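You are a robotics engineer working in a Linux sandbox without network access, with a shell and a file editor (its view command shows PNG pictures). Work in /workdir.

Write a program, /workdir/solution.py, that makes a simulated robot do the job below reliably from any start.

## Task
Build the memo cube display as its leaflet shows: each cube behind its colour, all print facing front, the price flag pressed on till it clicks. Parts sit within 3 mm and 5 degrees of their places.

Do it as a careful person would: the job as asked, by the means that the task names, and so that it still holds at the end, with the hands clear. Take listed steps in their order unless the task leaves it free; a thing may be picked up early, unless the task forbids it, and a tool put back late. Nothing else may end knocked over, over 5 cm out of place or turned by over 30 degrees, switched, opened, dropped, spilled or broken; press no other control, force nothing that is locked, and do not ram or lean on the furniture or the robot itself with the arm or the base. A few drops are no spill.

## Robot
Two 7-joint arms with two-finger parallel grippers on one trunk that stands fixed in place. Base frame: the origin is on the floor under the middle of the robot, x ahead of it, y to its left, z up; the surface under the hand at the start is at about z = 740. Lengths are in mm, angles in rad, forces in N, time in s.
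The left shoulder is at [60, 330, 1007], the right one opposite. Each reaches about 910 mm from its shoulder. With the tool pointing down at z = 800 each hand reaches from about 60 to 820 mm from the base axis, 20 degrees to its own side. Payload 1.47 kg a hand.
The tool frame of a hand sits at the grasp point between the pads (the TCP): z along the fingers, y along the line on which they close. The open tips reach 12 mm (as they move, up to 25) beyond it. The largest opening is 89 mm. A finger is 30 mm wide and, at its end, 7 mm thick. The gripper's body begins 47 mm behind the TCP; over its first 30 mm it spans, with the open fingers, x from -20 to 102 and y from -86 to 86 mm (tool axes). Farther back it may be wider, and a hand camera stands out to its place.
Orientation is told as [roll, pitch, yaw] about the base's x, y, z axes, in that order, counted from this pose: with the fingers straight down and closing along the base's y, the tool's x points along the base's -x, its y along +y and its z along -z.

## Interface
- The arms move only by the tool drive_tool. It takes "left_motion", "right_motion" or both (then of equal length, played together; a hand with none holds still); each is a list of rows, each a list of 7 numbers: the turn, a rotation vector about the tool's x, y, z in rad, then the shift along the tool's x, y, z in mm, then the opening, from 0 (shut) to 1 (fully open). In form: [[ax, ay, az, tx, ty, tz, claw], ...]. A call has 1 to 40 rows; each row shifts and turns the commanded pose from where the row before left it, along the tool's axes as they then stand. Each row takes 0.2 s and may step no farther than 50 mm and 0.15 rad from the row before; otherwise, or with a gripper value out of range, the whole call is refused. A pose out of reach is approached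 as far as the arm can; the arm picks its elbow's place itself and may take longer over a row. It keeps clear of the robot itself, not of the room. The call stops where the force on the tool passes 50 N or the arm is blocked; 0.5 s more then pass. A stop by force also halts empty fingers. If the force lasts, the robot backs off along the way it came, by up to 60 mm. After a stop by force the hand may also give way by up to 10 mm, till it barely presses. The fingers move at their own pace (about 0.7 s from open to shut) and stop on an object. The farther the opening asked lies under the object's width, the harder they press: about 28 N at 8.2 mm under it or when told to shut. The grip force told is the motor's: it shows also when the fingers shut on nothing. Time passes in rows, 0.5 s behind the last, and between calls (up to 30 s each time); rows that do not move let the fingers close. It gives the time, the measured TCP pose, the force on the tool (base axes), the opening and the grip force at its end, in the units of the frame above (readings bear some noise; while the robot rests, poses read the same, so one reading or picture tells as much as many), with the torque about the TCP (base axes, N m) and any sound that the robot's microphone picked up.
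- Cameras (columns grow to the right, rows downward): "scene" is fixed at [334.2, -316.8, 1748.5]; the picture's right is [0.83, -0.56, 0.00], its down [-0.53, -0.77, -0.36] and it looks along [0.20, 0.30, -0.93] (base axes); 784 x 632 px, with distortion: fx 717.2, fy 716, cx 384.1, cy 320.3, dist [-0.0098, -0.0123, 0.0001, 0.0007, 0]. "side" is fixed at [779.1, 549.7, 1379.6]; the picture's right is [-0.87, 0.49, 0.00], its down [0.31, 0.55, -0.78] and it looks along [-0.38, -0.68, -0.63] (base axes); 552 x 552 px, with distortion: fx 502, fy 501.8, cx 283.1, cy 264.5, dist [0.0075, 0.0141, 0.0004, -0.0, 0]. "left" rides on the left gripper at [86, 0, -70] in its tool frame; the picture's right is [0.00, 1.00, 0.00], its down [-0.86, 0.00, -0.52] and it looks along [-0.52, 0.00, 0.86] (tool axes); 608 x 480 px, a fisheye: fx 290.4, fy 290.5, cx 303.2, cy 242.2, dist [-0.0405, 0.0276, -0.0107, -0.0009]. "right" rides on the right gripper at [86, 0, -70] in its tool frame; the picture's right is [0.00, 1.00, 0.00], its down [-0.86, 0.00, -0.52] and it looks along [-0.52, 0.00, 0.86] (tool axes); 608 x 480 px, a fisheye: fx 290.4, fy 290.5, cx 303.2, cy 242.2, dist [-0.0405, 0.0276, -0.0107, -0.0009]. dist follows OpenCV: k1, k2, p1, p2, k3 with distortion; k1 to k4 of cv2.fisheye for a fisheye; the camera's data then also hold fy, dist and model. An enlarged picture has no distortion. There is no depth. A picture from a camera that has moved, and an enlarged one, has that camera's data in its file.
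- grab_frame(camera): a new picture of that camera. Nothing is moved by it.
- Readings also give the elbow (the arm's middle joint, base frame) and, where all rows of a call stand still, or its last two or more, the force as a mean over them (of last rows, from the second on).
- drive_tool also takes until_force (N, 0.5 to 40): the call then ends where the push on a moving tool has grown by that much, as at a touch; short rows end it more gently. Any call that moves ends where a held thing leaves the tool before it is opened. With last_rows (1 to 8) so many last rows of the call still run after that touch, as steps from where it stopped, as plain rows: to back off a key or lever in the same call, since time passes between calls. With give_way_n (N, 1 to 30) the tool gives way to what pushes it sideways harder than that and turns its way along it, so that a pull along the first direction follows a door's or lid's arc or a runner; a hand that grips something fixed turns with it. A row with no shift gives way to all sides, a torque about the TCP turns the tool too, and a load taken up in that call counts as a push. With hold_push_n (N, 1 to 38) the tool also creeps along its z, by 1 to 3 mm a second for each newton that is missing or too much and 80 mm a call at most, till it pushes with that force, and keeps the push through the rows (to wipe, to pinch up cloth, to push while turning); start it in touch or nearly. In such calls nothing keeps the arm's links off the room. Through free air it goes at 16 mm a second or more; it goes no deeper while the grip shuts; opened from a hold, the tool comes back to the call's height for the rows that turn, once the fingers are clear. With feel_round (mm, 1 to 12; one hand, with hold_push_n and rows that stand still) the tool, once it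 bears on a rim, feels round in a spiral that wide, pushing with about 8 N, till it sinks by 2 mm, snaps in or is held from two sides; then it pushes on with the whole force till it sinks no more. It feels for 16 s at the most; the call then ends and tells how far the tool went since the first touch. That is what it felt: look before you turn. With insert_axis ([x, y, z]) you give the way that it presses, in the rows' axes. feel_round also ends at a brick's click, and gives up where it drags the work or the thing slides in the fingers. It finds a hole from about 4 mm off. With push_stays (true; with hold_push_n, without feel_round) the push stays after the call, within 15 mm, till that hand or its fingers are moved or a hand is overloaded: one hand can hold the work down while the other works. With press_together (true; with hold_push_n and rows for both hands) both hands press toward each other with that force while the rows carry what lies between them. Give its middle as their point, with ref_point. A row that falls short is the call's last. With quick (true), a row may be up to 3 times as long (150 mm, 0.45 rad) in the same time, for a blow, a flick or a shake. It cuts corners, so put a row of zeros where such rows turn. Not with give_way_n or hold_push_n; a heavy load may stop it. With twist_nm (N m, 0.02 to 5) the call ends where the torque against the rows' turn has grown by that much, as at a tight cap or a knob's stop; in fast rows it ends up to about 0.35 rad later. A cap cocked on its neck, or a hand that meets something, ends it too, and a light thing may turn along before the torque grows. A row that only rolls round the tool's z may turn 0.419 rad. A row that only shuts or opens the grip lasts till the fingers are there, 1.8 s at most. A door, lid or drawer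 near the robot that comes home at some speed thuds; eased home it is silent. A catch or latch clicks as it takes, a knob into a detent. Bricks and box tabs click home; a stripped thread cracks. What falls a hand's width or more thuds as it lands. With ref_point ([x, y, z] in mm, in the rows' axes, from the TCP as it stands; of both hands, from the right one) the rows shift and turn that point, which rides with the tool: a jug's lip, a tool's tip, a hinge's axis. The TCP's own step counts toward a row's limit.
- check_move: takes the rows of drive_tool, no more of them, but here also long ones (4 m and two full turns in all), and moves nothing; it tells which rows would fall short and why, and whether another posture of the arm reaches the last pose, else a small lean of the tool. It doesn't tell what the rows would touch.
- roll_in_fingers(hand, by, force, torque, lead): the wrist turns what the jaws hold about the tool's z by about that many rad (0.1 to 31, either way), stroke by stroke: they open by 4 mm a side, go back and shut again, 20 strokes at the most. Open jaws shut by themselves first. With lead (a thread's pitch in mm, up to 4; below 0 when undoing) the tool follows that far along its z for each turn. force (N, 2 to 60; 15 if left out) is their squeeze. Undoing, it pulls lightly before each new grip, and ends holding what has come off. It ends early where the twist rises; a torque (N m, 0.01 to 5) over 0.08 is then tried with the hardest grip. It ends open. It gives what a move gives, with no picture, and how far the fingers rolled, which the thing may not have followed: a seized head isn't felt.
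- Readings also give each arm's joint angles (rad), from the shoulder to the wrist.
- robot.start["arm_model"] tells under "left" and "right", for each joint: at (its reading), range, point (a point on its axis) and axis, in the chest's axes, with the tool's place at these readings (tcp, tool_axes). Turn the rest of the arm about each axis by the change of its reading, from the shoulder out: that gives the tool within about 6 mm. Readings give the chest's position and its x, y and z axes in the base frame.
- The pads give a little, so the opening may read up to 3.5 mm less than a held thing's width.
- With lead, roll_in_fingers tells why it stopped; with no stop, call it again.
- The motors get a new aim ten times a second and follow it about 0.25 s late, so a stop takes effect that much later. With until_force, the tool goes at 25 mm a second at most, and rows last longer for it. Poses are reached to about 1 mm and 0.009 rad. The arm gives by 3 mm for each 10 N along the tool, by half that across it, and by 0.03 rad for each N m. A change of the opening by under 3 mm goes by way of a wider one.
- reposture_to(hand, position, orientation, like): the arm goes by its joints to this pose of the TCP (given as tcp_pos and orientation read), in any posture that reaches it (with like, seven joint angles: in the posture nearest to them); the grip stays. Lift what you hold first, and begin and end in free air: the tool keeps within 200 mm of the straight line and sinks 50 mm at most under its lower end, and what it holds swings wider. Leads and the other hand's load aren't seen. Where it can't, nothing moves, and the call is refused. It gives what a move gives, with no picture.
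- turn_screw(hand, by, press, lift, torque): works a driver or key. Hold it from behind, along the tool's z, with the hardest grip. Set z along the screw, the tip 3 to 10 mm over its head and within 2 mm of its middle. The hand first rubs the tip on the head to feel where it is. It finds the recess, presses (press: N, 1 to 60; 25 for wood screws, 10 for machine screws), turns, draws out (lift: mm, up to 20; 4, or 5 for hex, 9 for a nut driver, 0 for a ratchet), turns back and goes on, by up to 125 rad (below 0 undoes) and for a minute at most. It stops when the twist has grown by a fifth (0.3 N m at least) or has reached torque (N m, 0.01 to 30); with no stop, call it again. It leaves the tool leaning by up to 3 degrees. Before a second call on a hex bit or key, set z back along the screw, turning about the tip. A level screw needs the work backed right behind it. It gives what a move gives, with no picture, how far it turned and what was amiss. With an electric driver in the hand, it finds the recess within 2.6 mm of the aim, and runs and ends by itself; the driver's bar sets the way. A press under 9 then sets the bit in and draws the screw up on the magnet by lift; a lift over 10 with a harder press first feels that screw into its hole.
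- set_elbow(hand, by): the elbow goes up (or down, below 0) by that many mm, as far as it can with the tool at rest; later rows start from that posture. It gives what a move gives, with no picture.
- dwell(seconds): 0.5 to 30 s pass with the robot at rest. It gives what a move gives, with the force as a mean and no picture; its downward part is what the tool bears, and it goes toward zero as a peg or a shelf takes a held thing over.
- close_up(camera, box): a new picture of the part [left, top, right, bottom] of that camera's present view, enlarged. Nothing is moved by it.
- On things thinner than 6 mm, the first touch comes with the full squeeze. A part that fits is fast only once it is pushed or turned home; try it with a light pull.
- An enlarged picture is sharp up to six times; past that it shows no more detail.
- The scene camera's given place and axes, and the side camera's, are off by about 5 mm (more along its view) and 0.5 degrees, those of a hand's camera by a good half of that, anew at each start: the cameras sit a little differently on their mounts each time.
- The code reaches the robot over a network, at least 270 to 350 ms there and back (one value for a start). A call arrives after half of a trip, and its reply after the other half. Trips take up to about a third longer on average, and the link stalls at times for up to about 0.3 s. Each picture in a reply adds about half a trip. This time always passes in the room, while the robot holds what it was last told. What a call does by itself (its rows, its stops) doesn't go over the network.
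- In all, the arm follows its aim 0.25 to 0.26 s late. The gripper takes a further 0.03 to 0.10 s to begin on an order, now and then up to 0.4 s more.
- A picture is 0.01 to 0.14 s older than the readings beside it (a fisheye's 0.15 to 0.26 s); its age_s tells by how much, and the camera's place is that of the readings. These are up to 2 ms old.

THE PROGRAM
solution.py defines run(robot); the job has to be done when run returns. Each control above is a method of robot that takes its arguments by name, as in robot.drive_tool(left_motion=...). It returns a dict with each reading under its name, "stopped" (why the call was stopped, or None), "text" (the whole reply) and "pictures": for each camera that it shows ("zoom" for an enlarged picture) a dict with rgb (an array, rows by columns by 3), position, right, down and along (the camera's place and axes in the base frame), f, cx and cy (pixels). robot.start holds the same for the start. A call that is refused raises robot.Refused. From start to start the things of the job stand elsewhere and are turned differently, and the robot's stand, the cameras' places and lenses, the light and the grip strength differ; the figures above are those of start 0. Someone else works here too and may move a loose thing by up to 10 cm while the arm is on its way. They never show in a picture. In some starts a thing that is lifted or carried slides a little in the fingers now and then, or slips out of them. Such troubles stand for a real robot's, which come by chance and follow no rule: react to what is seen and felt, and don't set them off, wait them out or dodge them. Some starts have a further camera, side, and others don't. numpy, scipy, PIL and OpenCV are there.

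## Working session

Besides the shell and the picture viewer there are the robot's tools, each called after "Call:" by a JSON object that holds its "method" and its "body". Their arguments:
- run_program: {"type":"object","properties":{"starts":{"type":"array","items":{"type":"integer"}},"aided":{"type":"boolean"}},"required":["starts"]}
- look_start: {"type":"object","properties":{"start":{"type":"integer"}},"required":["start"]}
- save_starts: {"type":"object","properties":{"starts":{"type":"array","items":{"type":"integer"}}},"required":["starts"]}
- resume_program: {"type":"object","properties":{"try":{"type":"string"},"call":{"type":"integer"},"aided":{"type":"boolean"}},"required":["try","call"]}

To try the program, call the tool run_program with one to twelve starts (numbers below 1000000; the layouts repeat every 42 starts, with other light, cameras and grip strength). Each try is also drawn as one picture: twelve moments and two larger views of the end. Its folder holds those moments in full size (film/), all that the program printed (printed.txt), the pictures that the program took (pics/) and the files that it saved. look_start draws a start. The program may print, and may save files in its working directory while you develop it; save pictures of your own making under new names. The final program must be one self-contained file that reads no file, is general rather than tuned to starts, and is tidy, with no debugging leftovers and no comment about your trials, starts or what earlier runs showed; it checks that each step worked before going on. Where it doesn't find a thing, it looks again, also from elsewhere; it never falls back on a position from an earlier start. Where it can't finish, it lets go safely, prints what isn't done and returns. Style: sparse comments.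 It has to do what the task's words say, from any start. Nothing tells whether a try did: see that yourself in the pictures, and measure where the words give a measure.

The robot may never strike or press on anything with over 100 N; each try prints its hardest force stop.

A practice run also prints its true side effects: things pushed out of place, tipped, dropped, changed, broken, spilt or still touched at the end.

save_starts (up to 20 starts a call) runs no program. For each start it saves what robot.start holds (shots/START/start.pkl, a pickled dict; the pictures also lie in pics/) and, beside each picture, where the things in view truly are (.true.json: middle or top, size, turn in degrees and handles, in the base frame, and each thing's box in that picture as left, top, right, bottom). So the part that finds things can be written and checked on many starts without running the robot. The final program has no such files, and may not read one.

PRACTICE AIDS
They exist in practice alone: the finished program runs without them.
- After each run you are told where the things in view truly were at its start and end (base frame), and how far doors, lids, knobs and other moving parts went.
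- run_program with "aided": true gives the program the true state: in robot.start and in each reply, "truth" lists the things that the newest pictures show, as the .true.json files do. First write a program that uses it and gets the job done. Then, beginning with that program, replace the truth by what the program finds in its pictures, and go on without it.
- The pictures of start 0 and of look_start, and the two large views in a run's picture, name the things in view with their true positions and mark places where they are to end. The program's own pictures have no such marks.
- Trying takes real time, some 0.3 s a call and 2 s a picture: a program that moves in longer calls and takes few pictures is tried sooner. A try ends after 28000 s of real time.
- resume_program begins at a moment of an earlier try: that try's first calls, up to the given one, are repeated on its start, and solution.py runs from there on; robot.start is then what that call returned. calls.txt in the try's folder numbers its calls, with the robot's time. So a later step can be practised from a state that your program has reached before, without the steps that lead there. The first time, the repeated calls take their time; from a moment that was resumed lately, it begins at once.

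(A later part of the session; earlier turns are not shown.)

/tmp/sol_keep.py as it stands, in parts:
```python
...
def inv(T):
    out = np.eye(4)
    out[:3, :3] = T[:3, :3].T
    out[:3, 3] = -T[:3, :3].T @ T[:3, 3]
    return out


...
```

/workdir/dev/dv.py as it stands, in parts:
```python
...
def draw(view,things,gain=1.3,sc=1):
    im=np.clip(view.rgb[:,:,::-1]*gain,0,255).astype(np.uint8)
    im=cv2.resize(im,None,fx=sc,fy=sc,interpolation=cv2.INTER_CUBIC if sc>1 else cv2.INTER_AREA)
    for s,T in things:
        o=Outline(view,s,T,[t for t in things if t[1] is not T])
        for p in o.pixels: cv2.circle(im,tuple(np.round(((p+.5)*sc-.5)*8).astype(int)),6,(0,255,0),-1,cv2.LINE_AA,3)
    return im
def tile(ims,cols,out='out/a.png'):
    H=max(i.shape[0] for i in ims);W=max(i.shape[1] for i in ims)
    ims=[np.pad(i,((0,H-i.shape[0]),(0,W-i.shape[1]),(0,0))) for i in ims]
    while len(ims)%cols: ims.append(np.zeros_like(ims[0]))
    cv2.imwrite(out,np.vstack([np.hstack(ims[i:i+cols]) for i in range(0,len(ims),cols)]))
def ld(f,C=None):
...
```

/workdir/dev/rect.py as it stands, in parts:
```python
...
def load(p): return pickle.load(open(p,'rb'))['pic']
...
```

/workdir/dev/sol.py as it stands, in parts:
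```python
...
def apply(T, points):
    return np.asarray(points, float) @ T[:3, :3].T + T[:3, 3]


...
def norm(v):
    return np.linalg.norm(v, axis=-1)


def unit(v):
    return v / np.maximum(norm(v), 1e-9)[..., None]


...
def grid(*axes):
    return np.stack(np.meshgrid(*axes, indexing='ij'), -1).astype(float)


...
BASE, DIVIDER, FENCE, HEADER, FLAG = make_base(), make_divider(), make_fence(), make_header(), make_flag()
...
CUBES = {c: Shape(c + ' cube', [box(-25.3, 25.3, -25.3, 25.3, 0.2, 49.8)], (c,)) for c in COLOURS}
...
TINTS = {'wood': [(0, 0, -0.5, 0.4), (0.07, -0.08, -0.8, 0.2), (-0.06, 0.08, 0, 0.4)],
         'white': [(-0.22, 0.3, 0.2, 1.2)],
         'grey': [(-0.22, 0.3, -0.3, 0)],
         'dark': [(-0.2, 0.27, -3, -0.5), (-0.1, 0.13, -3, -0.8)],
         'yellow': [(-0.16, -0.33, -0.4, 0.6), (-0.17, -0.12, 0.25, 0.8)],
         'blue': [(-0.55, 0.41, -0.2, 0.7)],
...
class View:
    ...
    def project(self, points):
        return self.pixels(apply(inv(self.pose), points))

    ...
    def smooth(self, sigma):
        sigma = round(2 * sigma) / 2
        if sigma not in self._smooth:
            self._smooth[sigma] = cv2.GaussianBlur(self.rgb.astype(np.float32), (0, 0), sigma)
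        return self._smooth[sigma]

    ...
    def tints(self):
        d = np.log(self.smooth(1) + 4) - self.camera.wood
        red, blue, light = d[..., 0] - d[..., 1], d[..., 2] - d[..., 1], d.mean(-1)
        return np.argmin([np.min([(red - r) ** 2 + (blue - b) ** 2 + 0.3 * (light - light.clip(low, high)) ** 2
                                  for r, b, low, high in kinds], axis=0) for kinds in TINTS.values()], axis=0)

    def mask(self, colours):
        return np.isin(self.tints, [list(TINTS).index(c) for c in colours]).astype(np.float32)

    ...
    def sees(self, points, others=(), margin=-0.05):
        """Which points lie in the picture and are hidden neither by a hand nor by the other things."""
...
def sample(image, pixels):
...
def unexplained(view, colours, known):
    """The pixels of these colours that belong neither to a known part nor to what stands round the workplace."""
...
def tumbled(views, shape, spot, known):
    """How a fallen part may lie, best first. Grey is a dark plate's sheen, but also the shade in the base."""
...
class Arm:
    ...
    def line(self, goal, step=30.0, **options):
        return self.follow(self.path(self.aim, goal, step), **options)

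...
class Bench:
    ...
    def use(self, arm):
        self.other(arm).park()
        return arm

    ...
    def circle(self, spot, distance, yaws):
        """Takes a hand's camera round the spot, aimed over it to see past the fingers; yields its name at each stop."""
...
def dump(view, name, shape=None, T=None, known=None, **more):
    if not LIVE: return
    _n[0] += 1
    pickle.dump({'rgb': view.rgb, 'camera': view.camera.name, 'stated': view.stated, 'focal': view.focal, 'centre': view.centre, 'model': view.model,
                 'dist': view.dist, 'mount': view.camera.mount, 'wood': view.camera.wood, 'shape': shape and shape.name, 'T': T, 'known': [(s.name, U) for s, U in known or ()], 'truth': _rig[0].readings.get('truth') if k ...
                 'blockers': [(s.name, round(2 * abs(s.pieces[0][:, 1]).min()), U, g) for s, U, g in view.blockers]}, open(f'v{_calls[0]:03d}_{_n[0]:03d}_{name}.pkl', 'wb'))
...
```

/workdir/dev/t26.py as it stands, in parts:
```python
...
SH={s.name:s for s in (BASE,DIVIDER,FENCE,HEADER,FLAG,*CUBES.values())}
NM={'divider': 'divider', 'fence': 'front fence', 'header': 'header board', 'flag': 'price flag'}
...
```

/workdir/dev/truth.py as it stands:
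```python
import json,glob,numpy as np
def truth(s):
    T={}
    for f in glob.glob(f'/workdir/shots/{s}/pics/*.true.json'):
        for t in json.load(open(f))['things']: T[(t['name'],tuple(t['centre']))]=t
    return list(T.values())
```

```bash
cd /workdir && grep -v '  at \|settle\|peck\|survey\|unwound\|elbow' runs/035_start194/log.txt | cut -c1-170 | sed -n 1,140p
```

```text
[5] spot base 0.58 err [-4.2, -2.7, 1.0] -0 tilt 0
[16] cal right [507.2 -50.2 739.2] [  0.02  -0.14 175.88] 0.87 [ 1.4 -0.2  1.1]
[28] cal left [508.8 -49.5 739.4] [ -0.03  -0.07 175.81] 0.95 [-1.4 -2.9 -4.7]
[43] ==== divider 68
[50] facing divider [0.32 0.04]
[50] inspect divider 0.89 err [0.3, -0.4, 0.9] -1 tilt 0
[50]   neighbour divider 0.76 err [0.3, 0.5, 1.1] -1 tilt 0
[50]   neighbour divider 0.73 err [0.9, 0.1, -0.0] -1 tilt 0
[51] options [((2.4), 'r', [0.0, 0.0, 39.0], (3.0)), ((4.6), 'r', [4.0, -0.0, 41.0], (3.0)), ((6.0), 'r', [7.0, 0.0, 43.0], (3.0))]
[53] check 0.97 [-0.81 -0.08 -0.07] [ 0.   -0.03  0.2 ]
[60] check 1.0 [ 0.12  0.01 -0.08] [ 0.13 -0.11 -0.09]
[61] grip 2.9 24.8 [-0.4  0.6  0. ] [-0.53 -0.42 -0.81] [ 0.12  0.27 -0.1 ]
[62] carry 815
[63] post 2.3 [255.  39. 982.] -0.26 24
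[66] base right 0.84 0.84 [-0.1  -0.07 -0.06] [-0.02  0.   -0.03]
[67] base left 0.81 0.81 [0.31 0.42 0.2 ] [-0.03  0.07 -0.01]
[68] in hand 0.76 [ 1.36 -0.45 -4.39] [-0.08  0.06  0.14] err [0.6, -0.6, 0.2] -0 tilt 1
[68] facing divider [0.34 0.05]
[82] base right 0.83 0.83 [ 0.06  0.24 -0.31] [-0.01  0.01  0.01]
[83] base left 0.84 0.84 [0.11 0.28 0.28] [-0.03  0.06 -0.02]
[83] placed 0.93 [-0.32 -0.08  0.25] [ 0.29 -0.   -0.1 ] err [-0.2, 0.5, 0.4] -0 tilt 0
[83] ==== divider 153
[91] facing divider [0.37 0.04]
[91] inspect divider 0.83 err [-0.2, -0.5, 0.8] -1 tilt 0
[91]   neighbour blue cube 0.78 err [0.4, 0.3, -0.5] 180 tilt 0
[91]   neighbour divider 0.68 err [1.0, 1.1, 0.3] -1 tilt 0
[92] options [((3.0), 'r', [4.0, 0.0, 41.0], (3.0)), ((3.4), 'r', [4.0, -0.0, 41.0], (3.0)), ((4.0), 'l', [4.0, 0.0, 41.0], (3.0))]
[94] check 0.96 [-0.26  0.14 -0.02] [ 0.04  0.03 -0.41]
[99] check 0.97 [ 0.33  0.06 -0.24] [0.02 0.14 0.3 ]
[100] grip 2.6 24.9 [-0.4  0.1 -0.4] [0.03 0.44 0.2 ] [-0.13  0.16 -0.29]
[101] carry 880
[102] post 2.4 [232. 119. 981.] -0.52 31
[105] base right 0.95 0.93 [-0.11  0.11  0.29] [-0.03 -0.04  0.04]
[106] base left 0.97 0.91 [0.83 0.02 0.21] [-0.03  0.06 -0.06]
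[107] in hand 0.92 [0.91 0.11 0.15] [ 0.17 -0.11 -0.05] err [0.0, 0.3, 0.7] -0 tilt 0
[107] facing divider [0.54 0.04]
[119] base right 0.9 0.87 [-0.01 -0.39  0.1 ] [-0.02 -0.01 -0.01]
[120] base left 0.96 0.93 [0.87 0.55 0.  ] [-0.04  0.05 -0.07]
[120] placed 0.78 [-0.74  0.01  0.51] [-0.1   0.18 -0.23] err [0.3, 0.4, 1.0] -0 tilt 0
[120] ==== divider 218
[127] facing divider [0.33 0.05]
[127] inspect divider 0.87 err [1.0, 0.2, 1.1] -1 tilt 0
[127]   neighbour blue cube 0.76 err [0.9, -0.4, 0.1] 180 tilt 0
[128] options [((3.4), 'r', [0.0, 0.0, 39.0], (3.0)), ((4.1), 'r', [4.0, -0.0, 41.0], (3.0)), ((5.4), 'r', [4.0, 0.0, 41.0], (3.0))]
[130] check 0.95 [-0.2  -0.47  0.03] [-0.24 -0.07  0.3 ]
[135] check 0.98 [-0.11  0.14 -0.12] [ 0.19 -0.04 -0.2 ]
[136] grip 2.5 24.9 [0.2 0.1 0.6] [ 0.12 -0.86  0.18] [-0.03  0.3  -0.11]
[137] carry 815
[139] DROPPED divider 16 21 [512. -38. 854.]
[139] TROUBLE the divider was let go
[143] ==== divider 268
[149] hunt divider err [-2.8, 17.5, -4.2] -175 tilt 90 43.0
[155] flips [(0.13), (0.17), (0.2), (0.13)]
[155] hunted 0.2 err [-2.8, 17.5, -9.7] -4 tilt 90 79.0
[155] hunt divider err [19.3, -17.6, 26.2] 68 tilt 0 124.0
[161] flips [(0.18), (0.2), (0.26), (0.22)]
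[161] hunted 0.26 err [18.7, -17.5, 24.8] -117 tilt 0 132.0
[161] hunt divider err [29.2, 3.3, 30.9] 46 tilt 0 122.0
[167] flips [(0.23), (0.2), (0.29), (0.29)]
[167] hunted 0.29 err [26.8, 0.2, 30.1] -139 tilt 0 121.0
[201] facing divider [0.07 0.06]
[201] inspect divider 0.09 err [-253.1, 70.0, -0.7] -15 tilt 0
[214] facing divider [0.39 0.27]
[214] inspect divider 0.21 err [45.7, 514.5, -1.9] -176 tilt 0
[251]   neighbour blue cube 0.84 err [0.6, 0.1, -0.2] 180 tilt 0
[251] hunt divider err [23.4, -10.1, 19.4] 114 tilt 0 91.0
[257] flips [(0.14), (0.12), (0.11), (0.15)]
[257] hunted 0.15 err [22.7, -9.4, 23.4] 112 tilt 0 86.0
[257] hunt divider err [21.2, -9.1, 25.8] -69 tilt 0 83.0
[263] flips [(0.19), (0.16), (0.19), (0.17)]
[263] hunted 0.19 err [21.5, -9.1, 25.3] 116 tilt 0 80.0
[263] hunt divider err [0.9, 12.7, -2.2] -86 tilt 90 83.0
[269] flips [(0.22), (0.2), (0.15), (0.19)]
[269] hunted 0.22 err [2.9, 11.8, -11.5] -79 tilt 90 92.0
[275]   neighbour blue cube 0.99 err [0.7, -0.1, -1.0] -180 tilt 0
[275] hunt divider err [-1.0, 0.4, -3.0] -87 tilt 90 89.0
[281] flips [(0.28), (0.25), (0.27), (0.27)]
[281] hunted 0.28 err [-1.3, 0.7, -2.4] -105 tilt 90 79.0
[281] hunt divider err [21.7, -1.3, 22.6] 141 tilt 0 65.0
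[287] flips [(0.31), (0.33), (0.27), (0.28)]
[287] hunted 0.33 err [18.1, -3.8, 21.6] -40 tilt 0 115.0
[287] hunt divider err [19.0, 18.8, 9.5] 1 tilt 90 163.0
[293] flips [(0.18), (0.17), (0.13), (0.14)]
[293] hunted 0.18 err [-7.5, 4.9, 19.6] 176 tilt 0 7.0
[300]   neighbour blue cube 0.77 err [0.3, -0.0, -0.8] -180 tilt 0
[300] hunt divider err [4.4, 0.7, -1.4] -106 tilt 90 80.0
[308] flips [(0.34), (0.34), (0.3), (0.3)]
[308] hunted 0.34 err [0.5, 1.4, -4.5] 79 tilt 90 98.0
[308] hunt divider err [1.1, -0.1, -14.2] 169 tilt 90 83.0
[314] flips [(0.1), (0.13), (0.12), (0.14)]
[314] hunted 0.14 err [-2.7, -2.8, -12.0] 166 tilt 90 72.0
[314] hunt divider err [-0.8, 1.5, -4.7] -102 tilt 90 100.0
[320] flips [(0.18), (0.21), (0.15), (0.21)]
[320] hunted 0.21 err [-1.0, 1.2, 1.0] -109 tilt 90 108.0
[326] hunt divider err [6.4, 1.2, -7.0] 67 tilt 90 109.0
[332] flips [(0.28), (0.28), (0.31), (0.3)]
[332] hunted 0.31 err [3.2, -0.5, -0.4] -101 tilt 90 97.0
[332] hunt divider err [3.9, 3.4, -11.6] 52 tilt 90 89.0
[338] flips [(0.21), (0.22), (0.44), (0.23)]
[338] hunted 0.44 err [-2.1, 0.7, -2.2] -98 tilt 90 89.0
[346]   neighbour pink cube 0.72 err [0.5, -0.1, -1.0] 90 tilt 0
[346] hunt divider err [-4.8, 1.9, -8.4] -85 tilt 90 93.0
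[354] flips [(0.26), (0.29), (0.31), (0.27)]
[354] hunted 0.31 err [-0.8, 1.0, -7.7] 95 tilt 90 82.0
[362]   neighbour yellow cube 0.79 err [-0.2, -0.0, -0.9] -90 tilt 0
[362] hunt divider err [151.3, 326.8, 42.6] -178 tilt 0 108.0
[368] flips [(0.22), (0.18), (0.22), (0.22)]
[368] hunted 0.22 err [150.6, 325.1, 43.4] 12 tilt 0 107.0
[368] hunt divider err [146.8, 315.6, 16.5] -0 tilt 0 115.0
[374] flips [(0.15), (0.15), (0.13), (0.13)]
[374] hunted 0.15 err [147.2, 314.1, 10.9] 13 tilt 0 71.0
[374] hunt divider err [151.7, 337.9, 23.2] 178 tilt 0 70.0
[380] flips [(0.28), (0.32), (0.28), (0.28)]
[380] hunted 0.32 err [151.8, 335.5, 29.7] 11 tilt 0 102.0
[388] hunt divider err [51.7, 3.4, -5.4] -3 tilt 0 174.0
[394] flips [(0.47), (0.44), (0.49), (0.5)]
[394] hunted 0.5 err [55.6, 2.4, -4.9] -0 tilt 0 178.0
[394] hunt divider err [-123.2, -0.6, 0.0] -4 tilt 0 161.0
[400] flips [0.0, 0.0, 0.0, 0.0]
[400] hunted 0.0 err [-97.4, -0.4, -19.4] -3 tilt 0 95.0
[400] hunt divider err [-5.4, 1.7, -5.0] 79 tilt 90 91.0
[406] flips [(0.49), (0.45), (0.39), (0.47)]
[406] hunted 0.49 err [5.2, -1.3, 0.1] 79 tilt 90 88.0
[407] options []
[407] options []
[407] options []
[407] way out ((57.568123267012396), array([  45.92, -110.87,    0.  ]))
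[407] drag 126.0 [618. -69. 800.]
[412] dragged [ 663. -182.  792.] [-1.1 -0.6 -1.3] 
[419] hunt divider err [3.9, 2.4, -9.4] -100 tilt 90 101.0
[425] flips [(0.31), (0.38), (0.47), (0.57)]
[425] hunted 0.57 err [-0.1, 0.1, 0.8] -91 tilt 90 90.0
[425] hunt divider err [48.0, 3.9, -0.7] -5 tilt 0 18.0
[431] flips [(0.47), (0.47), (0.26), (0.24)]
[431] hunted 0.47 err [55.0, 2.3, -4.7] -0 tilt 0 177.0
[431] hunt divider err [43.1, 4.4, -1.4] -4 tilt 0 132.0
[437] flips [(0.46), (0.26), (0.27), (0.46)]
[437] hunted 0.46 err [52.3, 2.9, -7.2] -6 tilt 0 26.0
[438] options [((0.0), 'r', [-0.0, 17.0, 12.0], 70), ((1.0), 'l', [-0.0, 17.0, 12.0], 70), ((5.1), 'r', [-24.0, 23.0, 17.0], 33)]
[440] check 0.8 [ 0.75 -0.79  0.66] [ 0.26  0.33 -0.1 ]
```

```bash
cd /workdir/dev && cat > t30.py <<'E'
from t26 import *
fs=sorted(glob.glob(sys.argv[1]))
ims=[];ms=[]
for f in fs:
    d=pickle.load(open(f,'rb')); v=ld(f); shape=SH[d['shape']]; known=[(SH[n],T) for n,T in d['known']]
    sc=520/v.width
    ims.append(draw(v,[(shape,d['T'])],1.3,sc))
    m=np.dstack([v.mask(['grey']),unexplained(v,shape.colours[:1],known),v.mask(['dark'])])
    ms.append(cv2.resize(np.uint8(m*255),None,fx=sc,fy=sc,interpolation=cv2.INTER_AREA))
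print([t for t in d['truth'] if t['name']=='divider'])
tile(ims+ms,len(fs),'/workdir/out/a.png')
E
python3 t30.py '/workdir/runs/035_start194/v281_*hunted.pkl'
```

```text
[{'name': 'divider', 'centre': [509.0, -39.0, 764.0], 'size': [3.0, 70.0, 33.0], 'yaw': 176.0, 'tilt': 0, 'foot_top_z': [748.0, 781.0]}, {'name': 'divider', 'centre': [535.0, -52.0, 782.0], 'size': [3.0, 70.0, 33.0], 'yaw': -5.0, 'tilt': 90, 'foot_top_z': [781.0, 784.0]}, {'name': 'divider', 'centre': [565.0, -43.0, 764.0], 'size': [3.0, 70.0, 33.0], 'yaw': 176.0, 'tilt': 0, 'foot_top_z': [748.0, 781.0]}]
```

View /workdir/out/a.png

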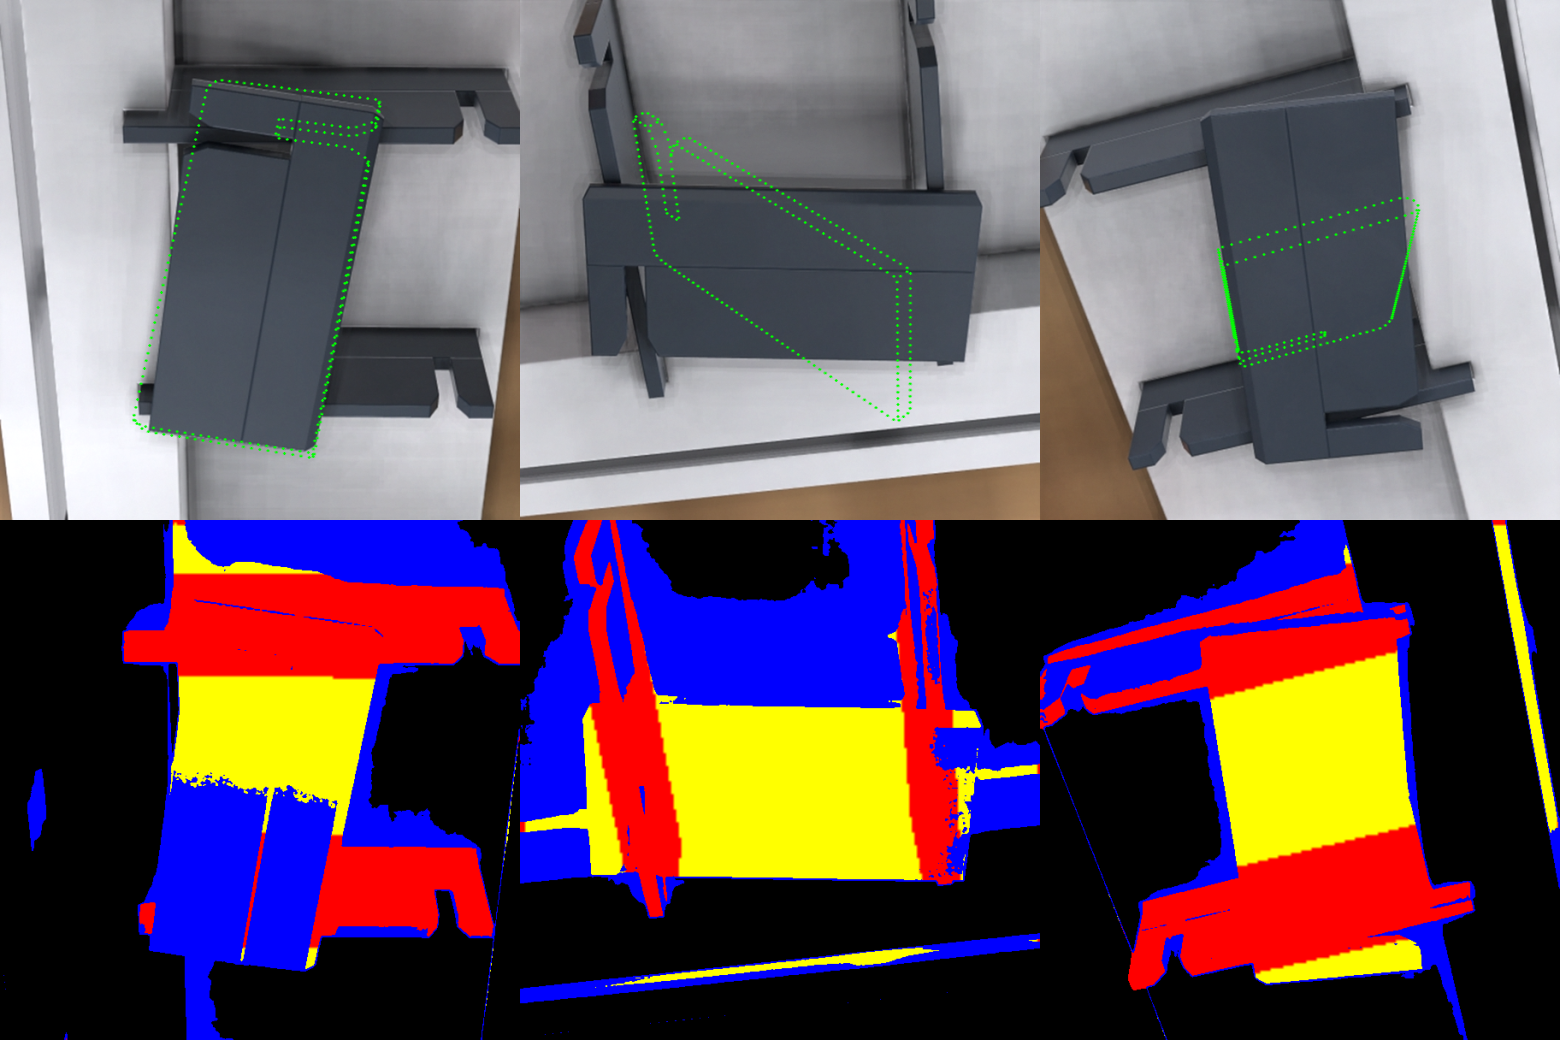

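```bash
cd /workdir && cp -r src src_old10 && cd dev && cat > t31.py <<'E'
# index of recorded close-up fits of fallen parts
from t26 import *
def groups2(pattern):
    G=collections.defaultdict(list)
    for f in sorted(glob.glob(f'/workdir/runs/{pattern}/v*_hunted.pkl')): G[f.rsplit('_',2)[0]].append(f)
    return G
def miss(shape,T,t):
    tilt=np.degrees(np.arccos(np.clip(T[2,2],-1,1)))
    c=apply(T,shape.corners); 
    return norm(apply(T,shape.middle)-t['centre']), abs(tilt-t['tilt']), np.abs(np.array([c[:,2].min(),c[:,2].max()])-t['foot_top_z']).max()
def unknown(d):
    shape=SH[d['shape']]; known=[(SH[n],T) for n,T in d['known']]
    ts=[t for t in d.get('truth') or () if t['name']==NM.get(shape.name,'memo cube')]
    ts=[t for t in ts if all(norm(apply(T,s.middle)-t['centre'])>6 for s,T in known if s is not BASE)]
    return sorted(ts,key=lambda t:norm(apply(d['guess'],shape.middle)-t['centre']))
if __name__=='__main__':
    out=[]
    for k,fs in groups2('0[23]*').items():
        d=pickle.load(open(fs[0],'rb'))
        if 'guess' not in d or not d.get('truth') or not d['known']: continue
        ts=unknown(d); shape=SH[d['shape']]
        e0=norm(apply(d['guess'],shape.middle)-ts[0]['centre']) if ts else 999
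        m=miss(shape,d['T'],ts[0]) if ts else (999,0,0)
        out.append((k,fs,d['shape'],e0,m))
        if e0<45 and (m[0]>3 or m[1]>8): print(k[14:],d['shape'],round(e0),np.round(m),ts[0]['tilt'])
    pickle.dump(out,open('/workdir/out/hunted.pkl','wb')); print(len(out),collections.Counter((o[2].split()[-1],o[3]<45) for o in out))
E
python3 t31.py
```

```text
021_start0/v800 divider 3 [5. 4. 4.] 0
021_start28/v234 fence 4 [5. 9. 3.] 0
021_start28/v477 flag 31 [32. 90. 44.] 100
021_start28/v601 flag 32 [33. 90. 45.] 100
021_start28/v664 flag 32 [32. 90. 44.] 100
021_start3/v426 blue cube 15 [7. 0. 9.] 90
021_start3/v590 flag 38 [35. 86. 42.] 100
021_start3/v597 flag 33 [33. 90. 45.] 100
022_start0/v1069 flag 31 [32. 69. 36.] 100
022_start0/v286 divider 3 [  4. 174.   3.] 4
022_start0/v759 fence 4 [ 4. 19.  7.] 90
022_start0/v877 blue cube 27 [ 32. 117.  43.] 0
022_start1/v217 fence 23 [23. 14. 25.] 90
022_start1/v223 fence 15 [12. 25. 23.] 90
022_start2/v760 flag 25 [ 4. 12.  3.] 100
022_start33/v246 fence 3 [2. 8. 1.] 0
022_start33/v282 fence 42 [ 43. 125.  14.] 4
022_start41/v397 fence 6 [5. 1. 5.] 0
026_start130/v228 fence 43 [43. 95. 15.] 0
026_start130/v392 fence 9 [ 9. 18. 11.] 0
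026_start130/v398 fence 6 [ 7. 38.  8.] 0
026_start130/v410 fence 13 [13. 58. 15.] 0
026_start130/v416 fence 21 [23. 74. 24.] 0
026_start130/v454 fence 30 [28. 16. 26.] 0
028_start157/v263 fence 23 [24. 11.  1.] 0
028_start157/v289 fence 6 [ 3. 10.  6.] 0
028_start157/v308 fence 41 [36. 11.  4.] 0
028_start157/v334 fence 31 [31. 11.  1.] 0
028_start157/v360 fence 41 [36. 12.  4.] 0
028_start158/v473 flag 32 [33. 70. 35.] 100
032_start194/v117 divider 13 [ 6. 29. 16.] 90
034_start193/v053 divider 34 [ 39. 164.   9.] 0
034_start193/v059 divider 28 [28. 90. 22.] 0
034_start193/v124 divider 36 [ 42. 175.   9.] 0
034_start193/v130 divider 28 [28. 90. 22.] 0
035_start186/v189 divider 1 [4. 1. 5.] 90
035_start192/v1035 blue cube 3 [ 1. 31.  0.] 90
035_start192/v1316 flag 13 [34. 82. 43.] 20
035_start192/v1322 flag 10 [34. 69. 46.] 20
035_start192/v1353 flag 3 [32. 70. 46.] 20
035_start192/v1379 flag 19 [49. 84. 60.] 20
035_start192/v1522 flag 2 [32. 71. 45.] 20
035_start192/v187 divider 42 [33.  8. 42.] 90
035_start192/v518 fence 5 [ 4. 28. 10.] 90
035_start192/v524 fence 32 [45. 60. 74.] 90
035_start192/v687 fence 38 [44. 47. 75.] 90
035_start192/v699 fence 5 [ 1. 36. 11.] 90
035_start192/v820 fence 38 [37. 58. 72.] 90
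035_start194/v155 divider 18 [20. 11. 23.] 90
035_start194/v269 divider 13 [17.  2. 33.] 90
035_start194/v281 divider 3 [ 3. 11. 31.] 90
035_start194/v293 divider 28 [27. 83. 20.] 90
035_start194/v308 divider 5 [ 5.  8. 22.] 90
035_start194/v314 divider 14 [13. 18. 33.] 90
035_start194/v320 divider 5 [ 2. 18. 30.] 90
035_start194/v332 divider 10 [ 3.  7. 18.] 90
035_start194/v338 divider 13 [ 3.  1. 13.] 90
035_start194/v354 divider 10 [ 8.  8. 30.] 90
035_start194/v406 divider 8 [5. 2. 8.] 90
414 Counter({('divider', np.True_): 127, ('flag', np.True_): 71, ('fence', np.True_): 56, ('cube', np.True_): 52, ('fence', np.False_): 45, ('divider', np.False_): 29, ('header', np.True_): 28, ('cube', np.False_): 4, ('header', np.False_): 2})
```

```bash
cd /workdir/dev && cat > t32.py <<'E'
from t31 import *
H=pickle.load(open('/workdir/out/hunted.pkl','rb'))
for k,fs,name,e0,m in H:
    if not eval(sys.argv[1]): continue
    d=pickle.load(open(fs[0],'rb')); views=[ld(f) for f in fs]; shape=SH[name]
    known=[(SH[n],T) for n,T in d['known']]; t=unknown(d)[0]
    t0=time.time()
    found=tumbled(views,shape,apply(d['guess'],shape.middle),known)[:4]
    print(f'{k[14:]:20s}{name[:7]:8s}',round(e0),np.round(m),[(round(miss(shape,T,t)[0]),round(miss(shape,T,t)[2]),round(float(s),2)) for s,T in found],round(time.time()-t0),flush=True)
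E
python3 t32.py "e0<45 and (m[0]>3 or m[1]>8) and k[14:17]>='028'"
```

```text
028_start157/v263   fence    23 [24. 11.  1.] [(29, 13, 0.45)] 8
028_start157/v289   fence    6 [ 3. 10.  6.] [(19, 13, 0.47)] 8
028_start157/v308   fence    41 [36. 11.  4.] [(10, 4, 0.47), (14, 18, 0.42)] 8
028_start157/v334   fence    31 [31. 11.  1.] [(29, 7, 0.45), (87, 30, 0.36)] 8
028_start157/v360   fence    41 [36. 12.  4.] [(26, 7, 0.48), (18, 20, 0.42)] 8
028_start158/v473   flag     32 [33. 70. 35.] [(0, 8, 0.74), (31, 43, 0.64), (40, 44, 0.62), (24, 33, 0.62)] 4
032_start194/v117   divider  13 [ 6. 29. 16.] [(2, 3, 0.88)] 8
034_start193/v053   divider  34 [ 39. 164.   9.] [(2, 4, 0.82), (15, 19, 0.64), (34, 8, 0.63), (30, 7, 0.62)] 8
034_start193/v059   divider  28 [28. 90. 22.] [(1, 3, 0.79), (28, 22, 0.57), (11, 11, 0.55), (14, 22, 0.55)] 8
034_start193/v124   divider  36 [ 42. 175.   9.] [(2, 4, 0.74), (33, 3, 0.64), (16, 22, 0.61), (28, 30, 0.57)] 7
034_start193/v130   divider  28 [28. 90. 22.] [(2, 4, 0.79), (12, 14, 0.57), (6, 7, 0.57), (28, 18, 0.56)] 7
035_start186/v189   divider  1 [4. 1. 5.] [(3, 3, 1.0), (22, 35, 0.36), (48, 76, 0.31), (50, 70, 0.28)] 7
035_start192/v1035  blue cu  3 [ 1. 31.  0.] [(1, 1, 1.01)] 4
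035_start192/v1316  flag     13 [34. 82. 43.] [(2, 5, 0.48), (46, 43, 0.38), (9, 14, 0.38), (46, 43, 0.38)] 4
035_start192/v1322  flag     10 [34. 69. 46.] [(1, 6, 0.48), (22, 30, 0.39), (47, 44, 0.38), (47, 43, 0.38)] 4
035_start192/v1353  flag     3 [32. 70. 46.] [(1, 7, 0.48), (10, 17, 0.38), (47, 43, 0.38), (44, 44, 0.36)] 5
035_start192/v1379  flag     19 [49. 84. 60.] [(1, 6, 0.45), (46, 43, 0.37), (15, 23, 0.36), (36, 43, 0.36)] 4
035_start192/v1522  flag     2 [32. 71. 45.] [(3, 7, 0.49), (43, 40, 0.37), (43, 43, 0.35), (43, 43, 0.35)] 4
035_start192/v187   divider  42 [33.  8. 42.] [(40, 57, 0.59), (2, 4, 0.5), (35, 68, 0.5), (17, 32, 0.46)] 8
035_start192/v518   fence    5 [ 4. 28. 10.] [(0, 2, 0.72), (4, 10, 0.7)] 8
035_start192/v524   fence    32 [45. 60. 74.] [(2, 2, 0.68), (3, 13, 0.67)] 8
035_start192/v687   fence    38 [44. 47. 75.] [(1, 1, 0.71), (14, 36, 0.63), (19, 21, 0.63), (10, 22, 0.61)] 8
035_start192/v699   fence    5 [ 1. 36. 11.] [(0, 2, 0.75), (6, 19, 0.66), (8, 20, 0.65), (21, 19, 0.6)] 8
035_start192/v820   fence    38 [37. 58. 72.] [(1, 3, 0.73), (8, 23, 0.65), (14, 32, 0.6)] 8
035_start194/v155   divider  18 [20. 11. 23.] [(8, 26, 0.65), (11, 31, 0.64), (2, 32, 0.63), (7, 30, 0.63)] 7
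035_start194/v269   divider  13 [17.  2. 33.] [(6, 34, 0.67), (6, 40, 0.66), (11, 30, 0.63), (3, 37, 0.63)] 7
035_start194/v281   divider  3 [ 3. 11. 31.] [(10, 32, 0.65), (6, 38, 0.62), (4, 35, 0.61), (3, 32, 0.6)] 7
035_start194/v293   divider  28 [27. 83. 20.] [(8, 36, 0.66), (11, 36, 0.65), (8, 42, 0.64), (15, 38, 0.63)] 7
035_start194/v308   divider  5 [ 5.  8. 22.] [(5, 34, 0.65), (18, 21, 0.64), (5, 40, 0.62), (4, 33, 0.61)] 7
035_start194/v314   divider  14 [13. 18. 33.] [(5, 35, 0.68), (10, 42, 0.65), (11, 28, 0.63), (2, 31, 0.63)] 7
035_start194/v320   divider  5 [ 2. 18. 30.] [(9, 43, 0.64), (6, 35, 0.63), (17, 23, 0.63), (9, 27, 0.63)] 7
035_start194/v332   divider  10 [ 3.  7. 18.] [(7, 31, 0.63), (10, 32, 0.63), (5, 29, 0.63), (3, 35, 0.62)] 7
035_start194/v338   divider  13 [ 3.  1. 13.] [(7, 29, 0.63), (1, 33, 0.63), (3, 32, 0.62), (9, 39, 0.6)] 7
035_start194/v354   divider  10 [ 8.  8. 30.] [(5, 34, 0.69), (3, 37, 0.66), (9, 42, 0.65), (11, 31, 0.64)] 7
035_start194/v406   divider  8 [5. 2. 8.] [(18, 24, 0.63), (7, 41, 0.62), (9, 28, 0.62), (12, 35, 0.61)] 7
```

```bash
cd /workdir/dev && cat > t33.py <<'E'
from t31 import *
import matplotlib; matplotlib.use('Agg'); import matplotlib.pyplot as plt
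H=pickle.load(open('/workdir/out/hunted.pkl','rb'))
P,B=[],[]
for k,fs,name,e0,m in H:
    if name not in('divider','fence') or m[0]>2 or m[2]>2.5: continue
    for f in fs:
        d=pickle.load(open(f,'rb')); v=ld(f); shape=SH[name]; known=[(SH[n],T) for n,T in d['known']]; T=d['T']
        dd=np.log(v.smooth(1)+4)-v.camera.wood
        pts=grid(range(-28,20,4),[-1.6,1.6],[5,9,20,26]).reshape(-1,3) if shape is DIVIDER else grid([-100,-90,-70,-40,-20,20,40,70,90,100],[-1.6,1.6],[4,7]).reshape(-1,3)
        w=apply(T,pts); ok=v.sees(w,known+[(shape,T)])
        if ok.any() and abs(unit(apply(inv(T),v.eye)-shape.middle)[1])>0.25: P.append(sample(dd,v.project(w[ok]))[::3])
        w=apply(known[0][1],BASE.skin+0.3*BASE.skin_normals)[::9]; ok=v.sees(w,known[1:]+[(shape,T)],3)&v.sees(w,known[:1])
        if ok.any(): B.append(sample(dd,v.project(w[ok])))
P,B=np.vstack(P),np.vstack(B)
fig,ax=plt.subplots(1,2,figsize=(14,6))
for D,c in((B,'r'),(P,'b')):
    ax[0].plot(D[:,2]-D[:,0],D.mean(1),c+'.',ms=1,alpha=.4)
    ax[1].hist(D.mean(1),100,(-2,1.2),color=c,alpha=.5,density=True)
ax[0].set_xlim(0,1.1); ax[0].grid(); ax[1].grid(); plt.savefig('/workdir/out/a.png',dpi=80)
E
python3 t33.py
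```

```text
Traceback (most recent call last):
  File "/workdir/dev/t33.py", line 2, in <module>
    import matplotlib; matplotlib.use('Agg'); import matplotlib.pyplot as plt
    ^^^^^^^^^^^^^^^^^
ModuleNotFoundError: No module named 'matplotlib'
```

View /workdir/out/a.png

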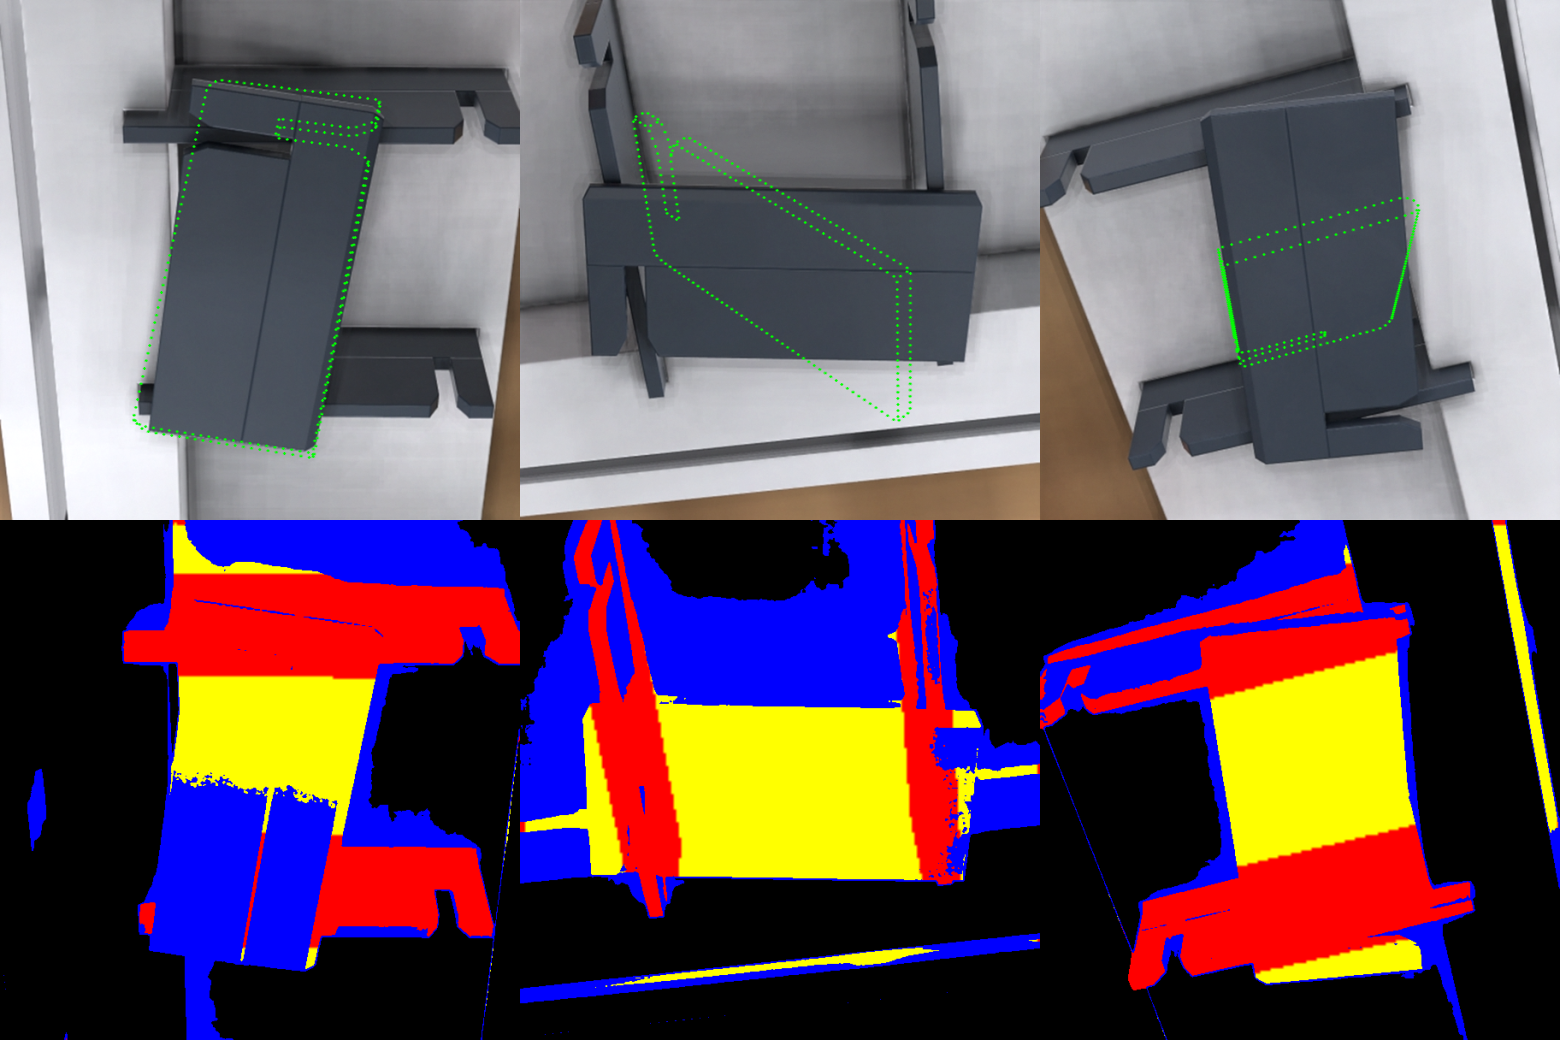

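```bash
cd /workdir/dev && python3 - <<'E'
s=open('t33.py').read()
s=s.replace("import matplotlib; matplotlib.use('Agg'); import matplotlib.pyplot as plt\n","")
s=s[:s.index('fig,ax')]+'''
im=np.full((640,660,3),255,np.uint8)
for x in np.arange(0,1.1,.1): cv2.line(im,(int(x*600),0),(int(x*600),640),(220,220,220)); cv2.putText(im,f'{x:.1f}',(int(x*600),635),0,.4,(0,0,0))
for y in np.arange(-2,1.2,.2): cv2.line(im,(0,int((1.2-y)*200)),(660,int((1.2-y)*200)),(220,220,220)); cv2.putText(im,f'{y:.1f}',(0,int((1.2-y)*200)),0,.4,(0,0,0))
for D,c in((B[::3],(0,0,255)),(P,(255,0,0))):
    for d in D: cv2.circle(im,(int((d[2]-d[0])*600),int((1.2-d.mean())*200)),0,c)
cv2.imwrite('/workdir/out/a.png',im)
for n,D in(('plate',P),('base',B)): print(n,len(D),np.percentile(D.mean(1),[1,5,10,25,50,75,90,95,99]))
'''
open('t33.py','w').write(s)
E
python3 t33.py
```

```text
plate 5152 [-1.52 -0.99 -0.79 -0.64 -0.51 -0.37 -0.23 -0.08  0.38]
base 4490 [-0.75 -0.43 -0.23  0.13  0.4   0.55  0.67  0.72  0.85]
```

View /workdir/out/a.png

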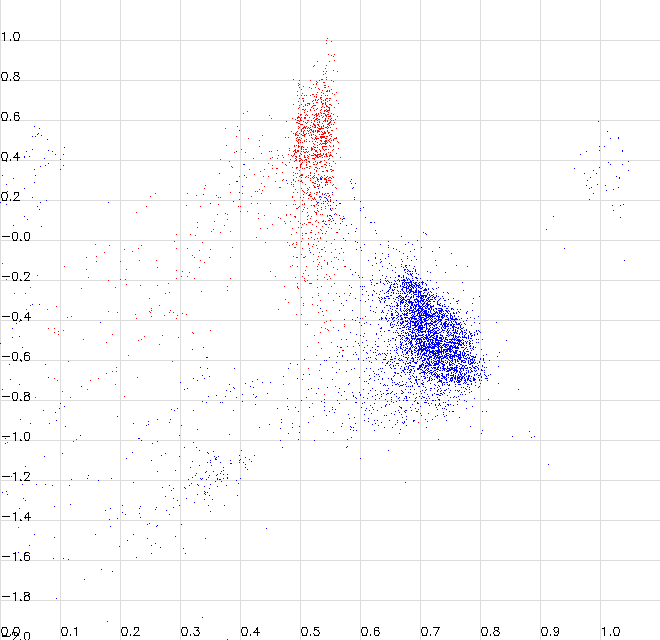

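```bash
cd /workdir/dev && cat >> t33.py <<'E'
S=P[(P[:,2]-P[:,0]>0.62)&(P[:,2]-P[:,0]<0.85)]
for lo,hi in((-1,-.6),(-.6,-.4),(-.4,-.2),(-.2,0)):
    s=S[(S.mean(1)>lo)&(S.mean(1)<hi)]; print(lo,hi,len(s),np.percentile(s[:,0]-s[:,1],[5,50,95]),np.percentile(s[:,2]-s[:,1],[5,50,95]))
s=B[(B[:,2]-B[:,0]>0.45)&(B.mean(1)<0.2)]; print(np.percentile(s[:,0]-s[:,1],[5,50,95]),np.percentile(s[:,2]-s[:,1],[5,50,95]))
E
python3 t33.py; ls -t *.py | head -60 | tr '\n' ' '; grep -l "locate(" *.py; cat build.sh; ls ../shots | wc -l
```

```text
plate 5152 [-1.52 -0.99 -0.79 -0.64 -0.51 -0.37 -0.23 -0.08  0.38]
base 4490 [-0.75 -0.43 -0.23  0.13  0.4   0.55  0.67  0.72  0.85]
-1 -0.6 1164 [-0.35 -0.31 -0.24] [0.37 0.42 0.46]
-0.6 -0.4 1854 [-0.34 -0.31 -0.28] [0.38 0.41 0.45]
-0.4 -0.2 1194 [-0.32 -0.3  -0.27] [0.37 0.4  0.43]
-0.2 0 124 [-0.31 -0.28 -0.26] [0.35 0.39 0.42]
[-0.24 -0.22 -0.19] [0.28 0.31 0.34]
t33.py t32.py t31.py t30.py sol.py drop2.py t28.py t27.py t26.py t25.py resume.py r193.py t24.py t23.py t22.py t21.py t20.py t19.py sol_026.py t18.py last.py drop.py t17.py e9.py e8.py t16.py t15.py t14.py ends.py e7.py e6.py e5.py e4.py t13.py e3.py t12.py e2.py e1.py t11.py t10.py dbg.py sol_020.py t9.py t8.py t7.py ed.py t6.py t5.py t4.py t3.py t2.py f2.py t1.py s2.py show.py f1.py dv.py m2.py col2.py col.py f1.py
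f2.py
sol.py
sol_020.py
sol_026.py
#!/bin/bash
# build.sh [extra]: joins the parts for practice; build.sh final: without the practice lines
cd /workdir; cat src/[0-9]*.py dev/dbg.py > dev/sol.py
if [ "$1" == final ]; then cat src/[0-9]*.py | grep -vE '^\s*(for view in (views|wides): )?(dbg|dump)\(' > solution.py; else cat dev/sol.py $@ > solution.py; fi
python3 -m py_compile solution.py; rm -rf __pycache__
46
```

```bash
cd /workdir/dev && cat > t34.py <<'E'
from dv import *
import collections
names=list(TINTS); tot=collections.Counter(); cnt=collections.Counter()
fs=sorted(glob.glob('/workdir/runs/031*/v*_inspect.pkl'))[::3]+sorted(glob.glob('/workdir/runs/031*/v*_survey.pkl'))[::2]
old=list(TINTS['dark'])
for f in fs:
    d=pickle.load(open(f,'rb'))
    if d['shape'] not in ('blue cube','header','green cube'): continue
    SH={s.name:s for s in (HEADER,*CUBES.values())}; shape=SH[d['shape']]
    r=[]
    for extra in ([],[(-0.29,0.4,-0.9,-0.1)]):
        TINTS['dark']=old+extra; v=ld(f); w=apply(d['T'],shape.skin+0.2*shape.skin_normals); w=w[v.sees(w,[(shape,d['T'])])]
        p=np.rint(v.project(w)).astype(int); r.append(v.tints[p[:,1],p[:,0]])
    for a,b in zip(*r):
        cnt[d['shape']]+=1
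        if a!=b: tot[d['shape'],names[a],names[b]]+=1
print(cnt,tot)
E
python3 t34.py
```

```text
Counter() Counter()
```

```bash
cd /workdir/dev && sed -i 's/031\*/035*/g' t34.py && python3 t34.py
```

```text
Counter({'header': 11481, 'green cube': 5519, 'blue cube': 3883}) Counter({('blue cube', 'grey', 'dark'): 313, ('blue cube', 'blue', 'dark'): 147, ('blue cube', 'teal', 'dark'): 132, ('blue cube', 'white', 'dark'): 8, ('header', 'grey', 'dark'): 2, ('green cube', 'grey', 'dark'): 1})
```

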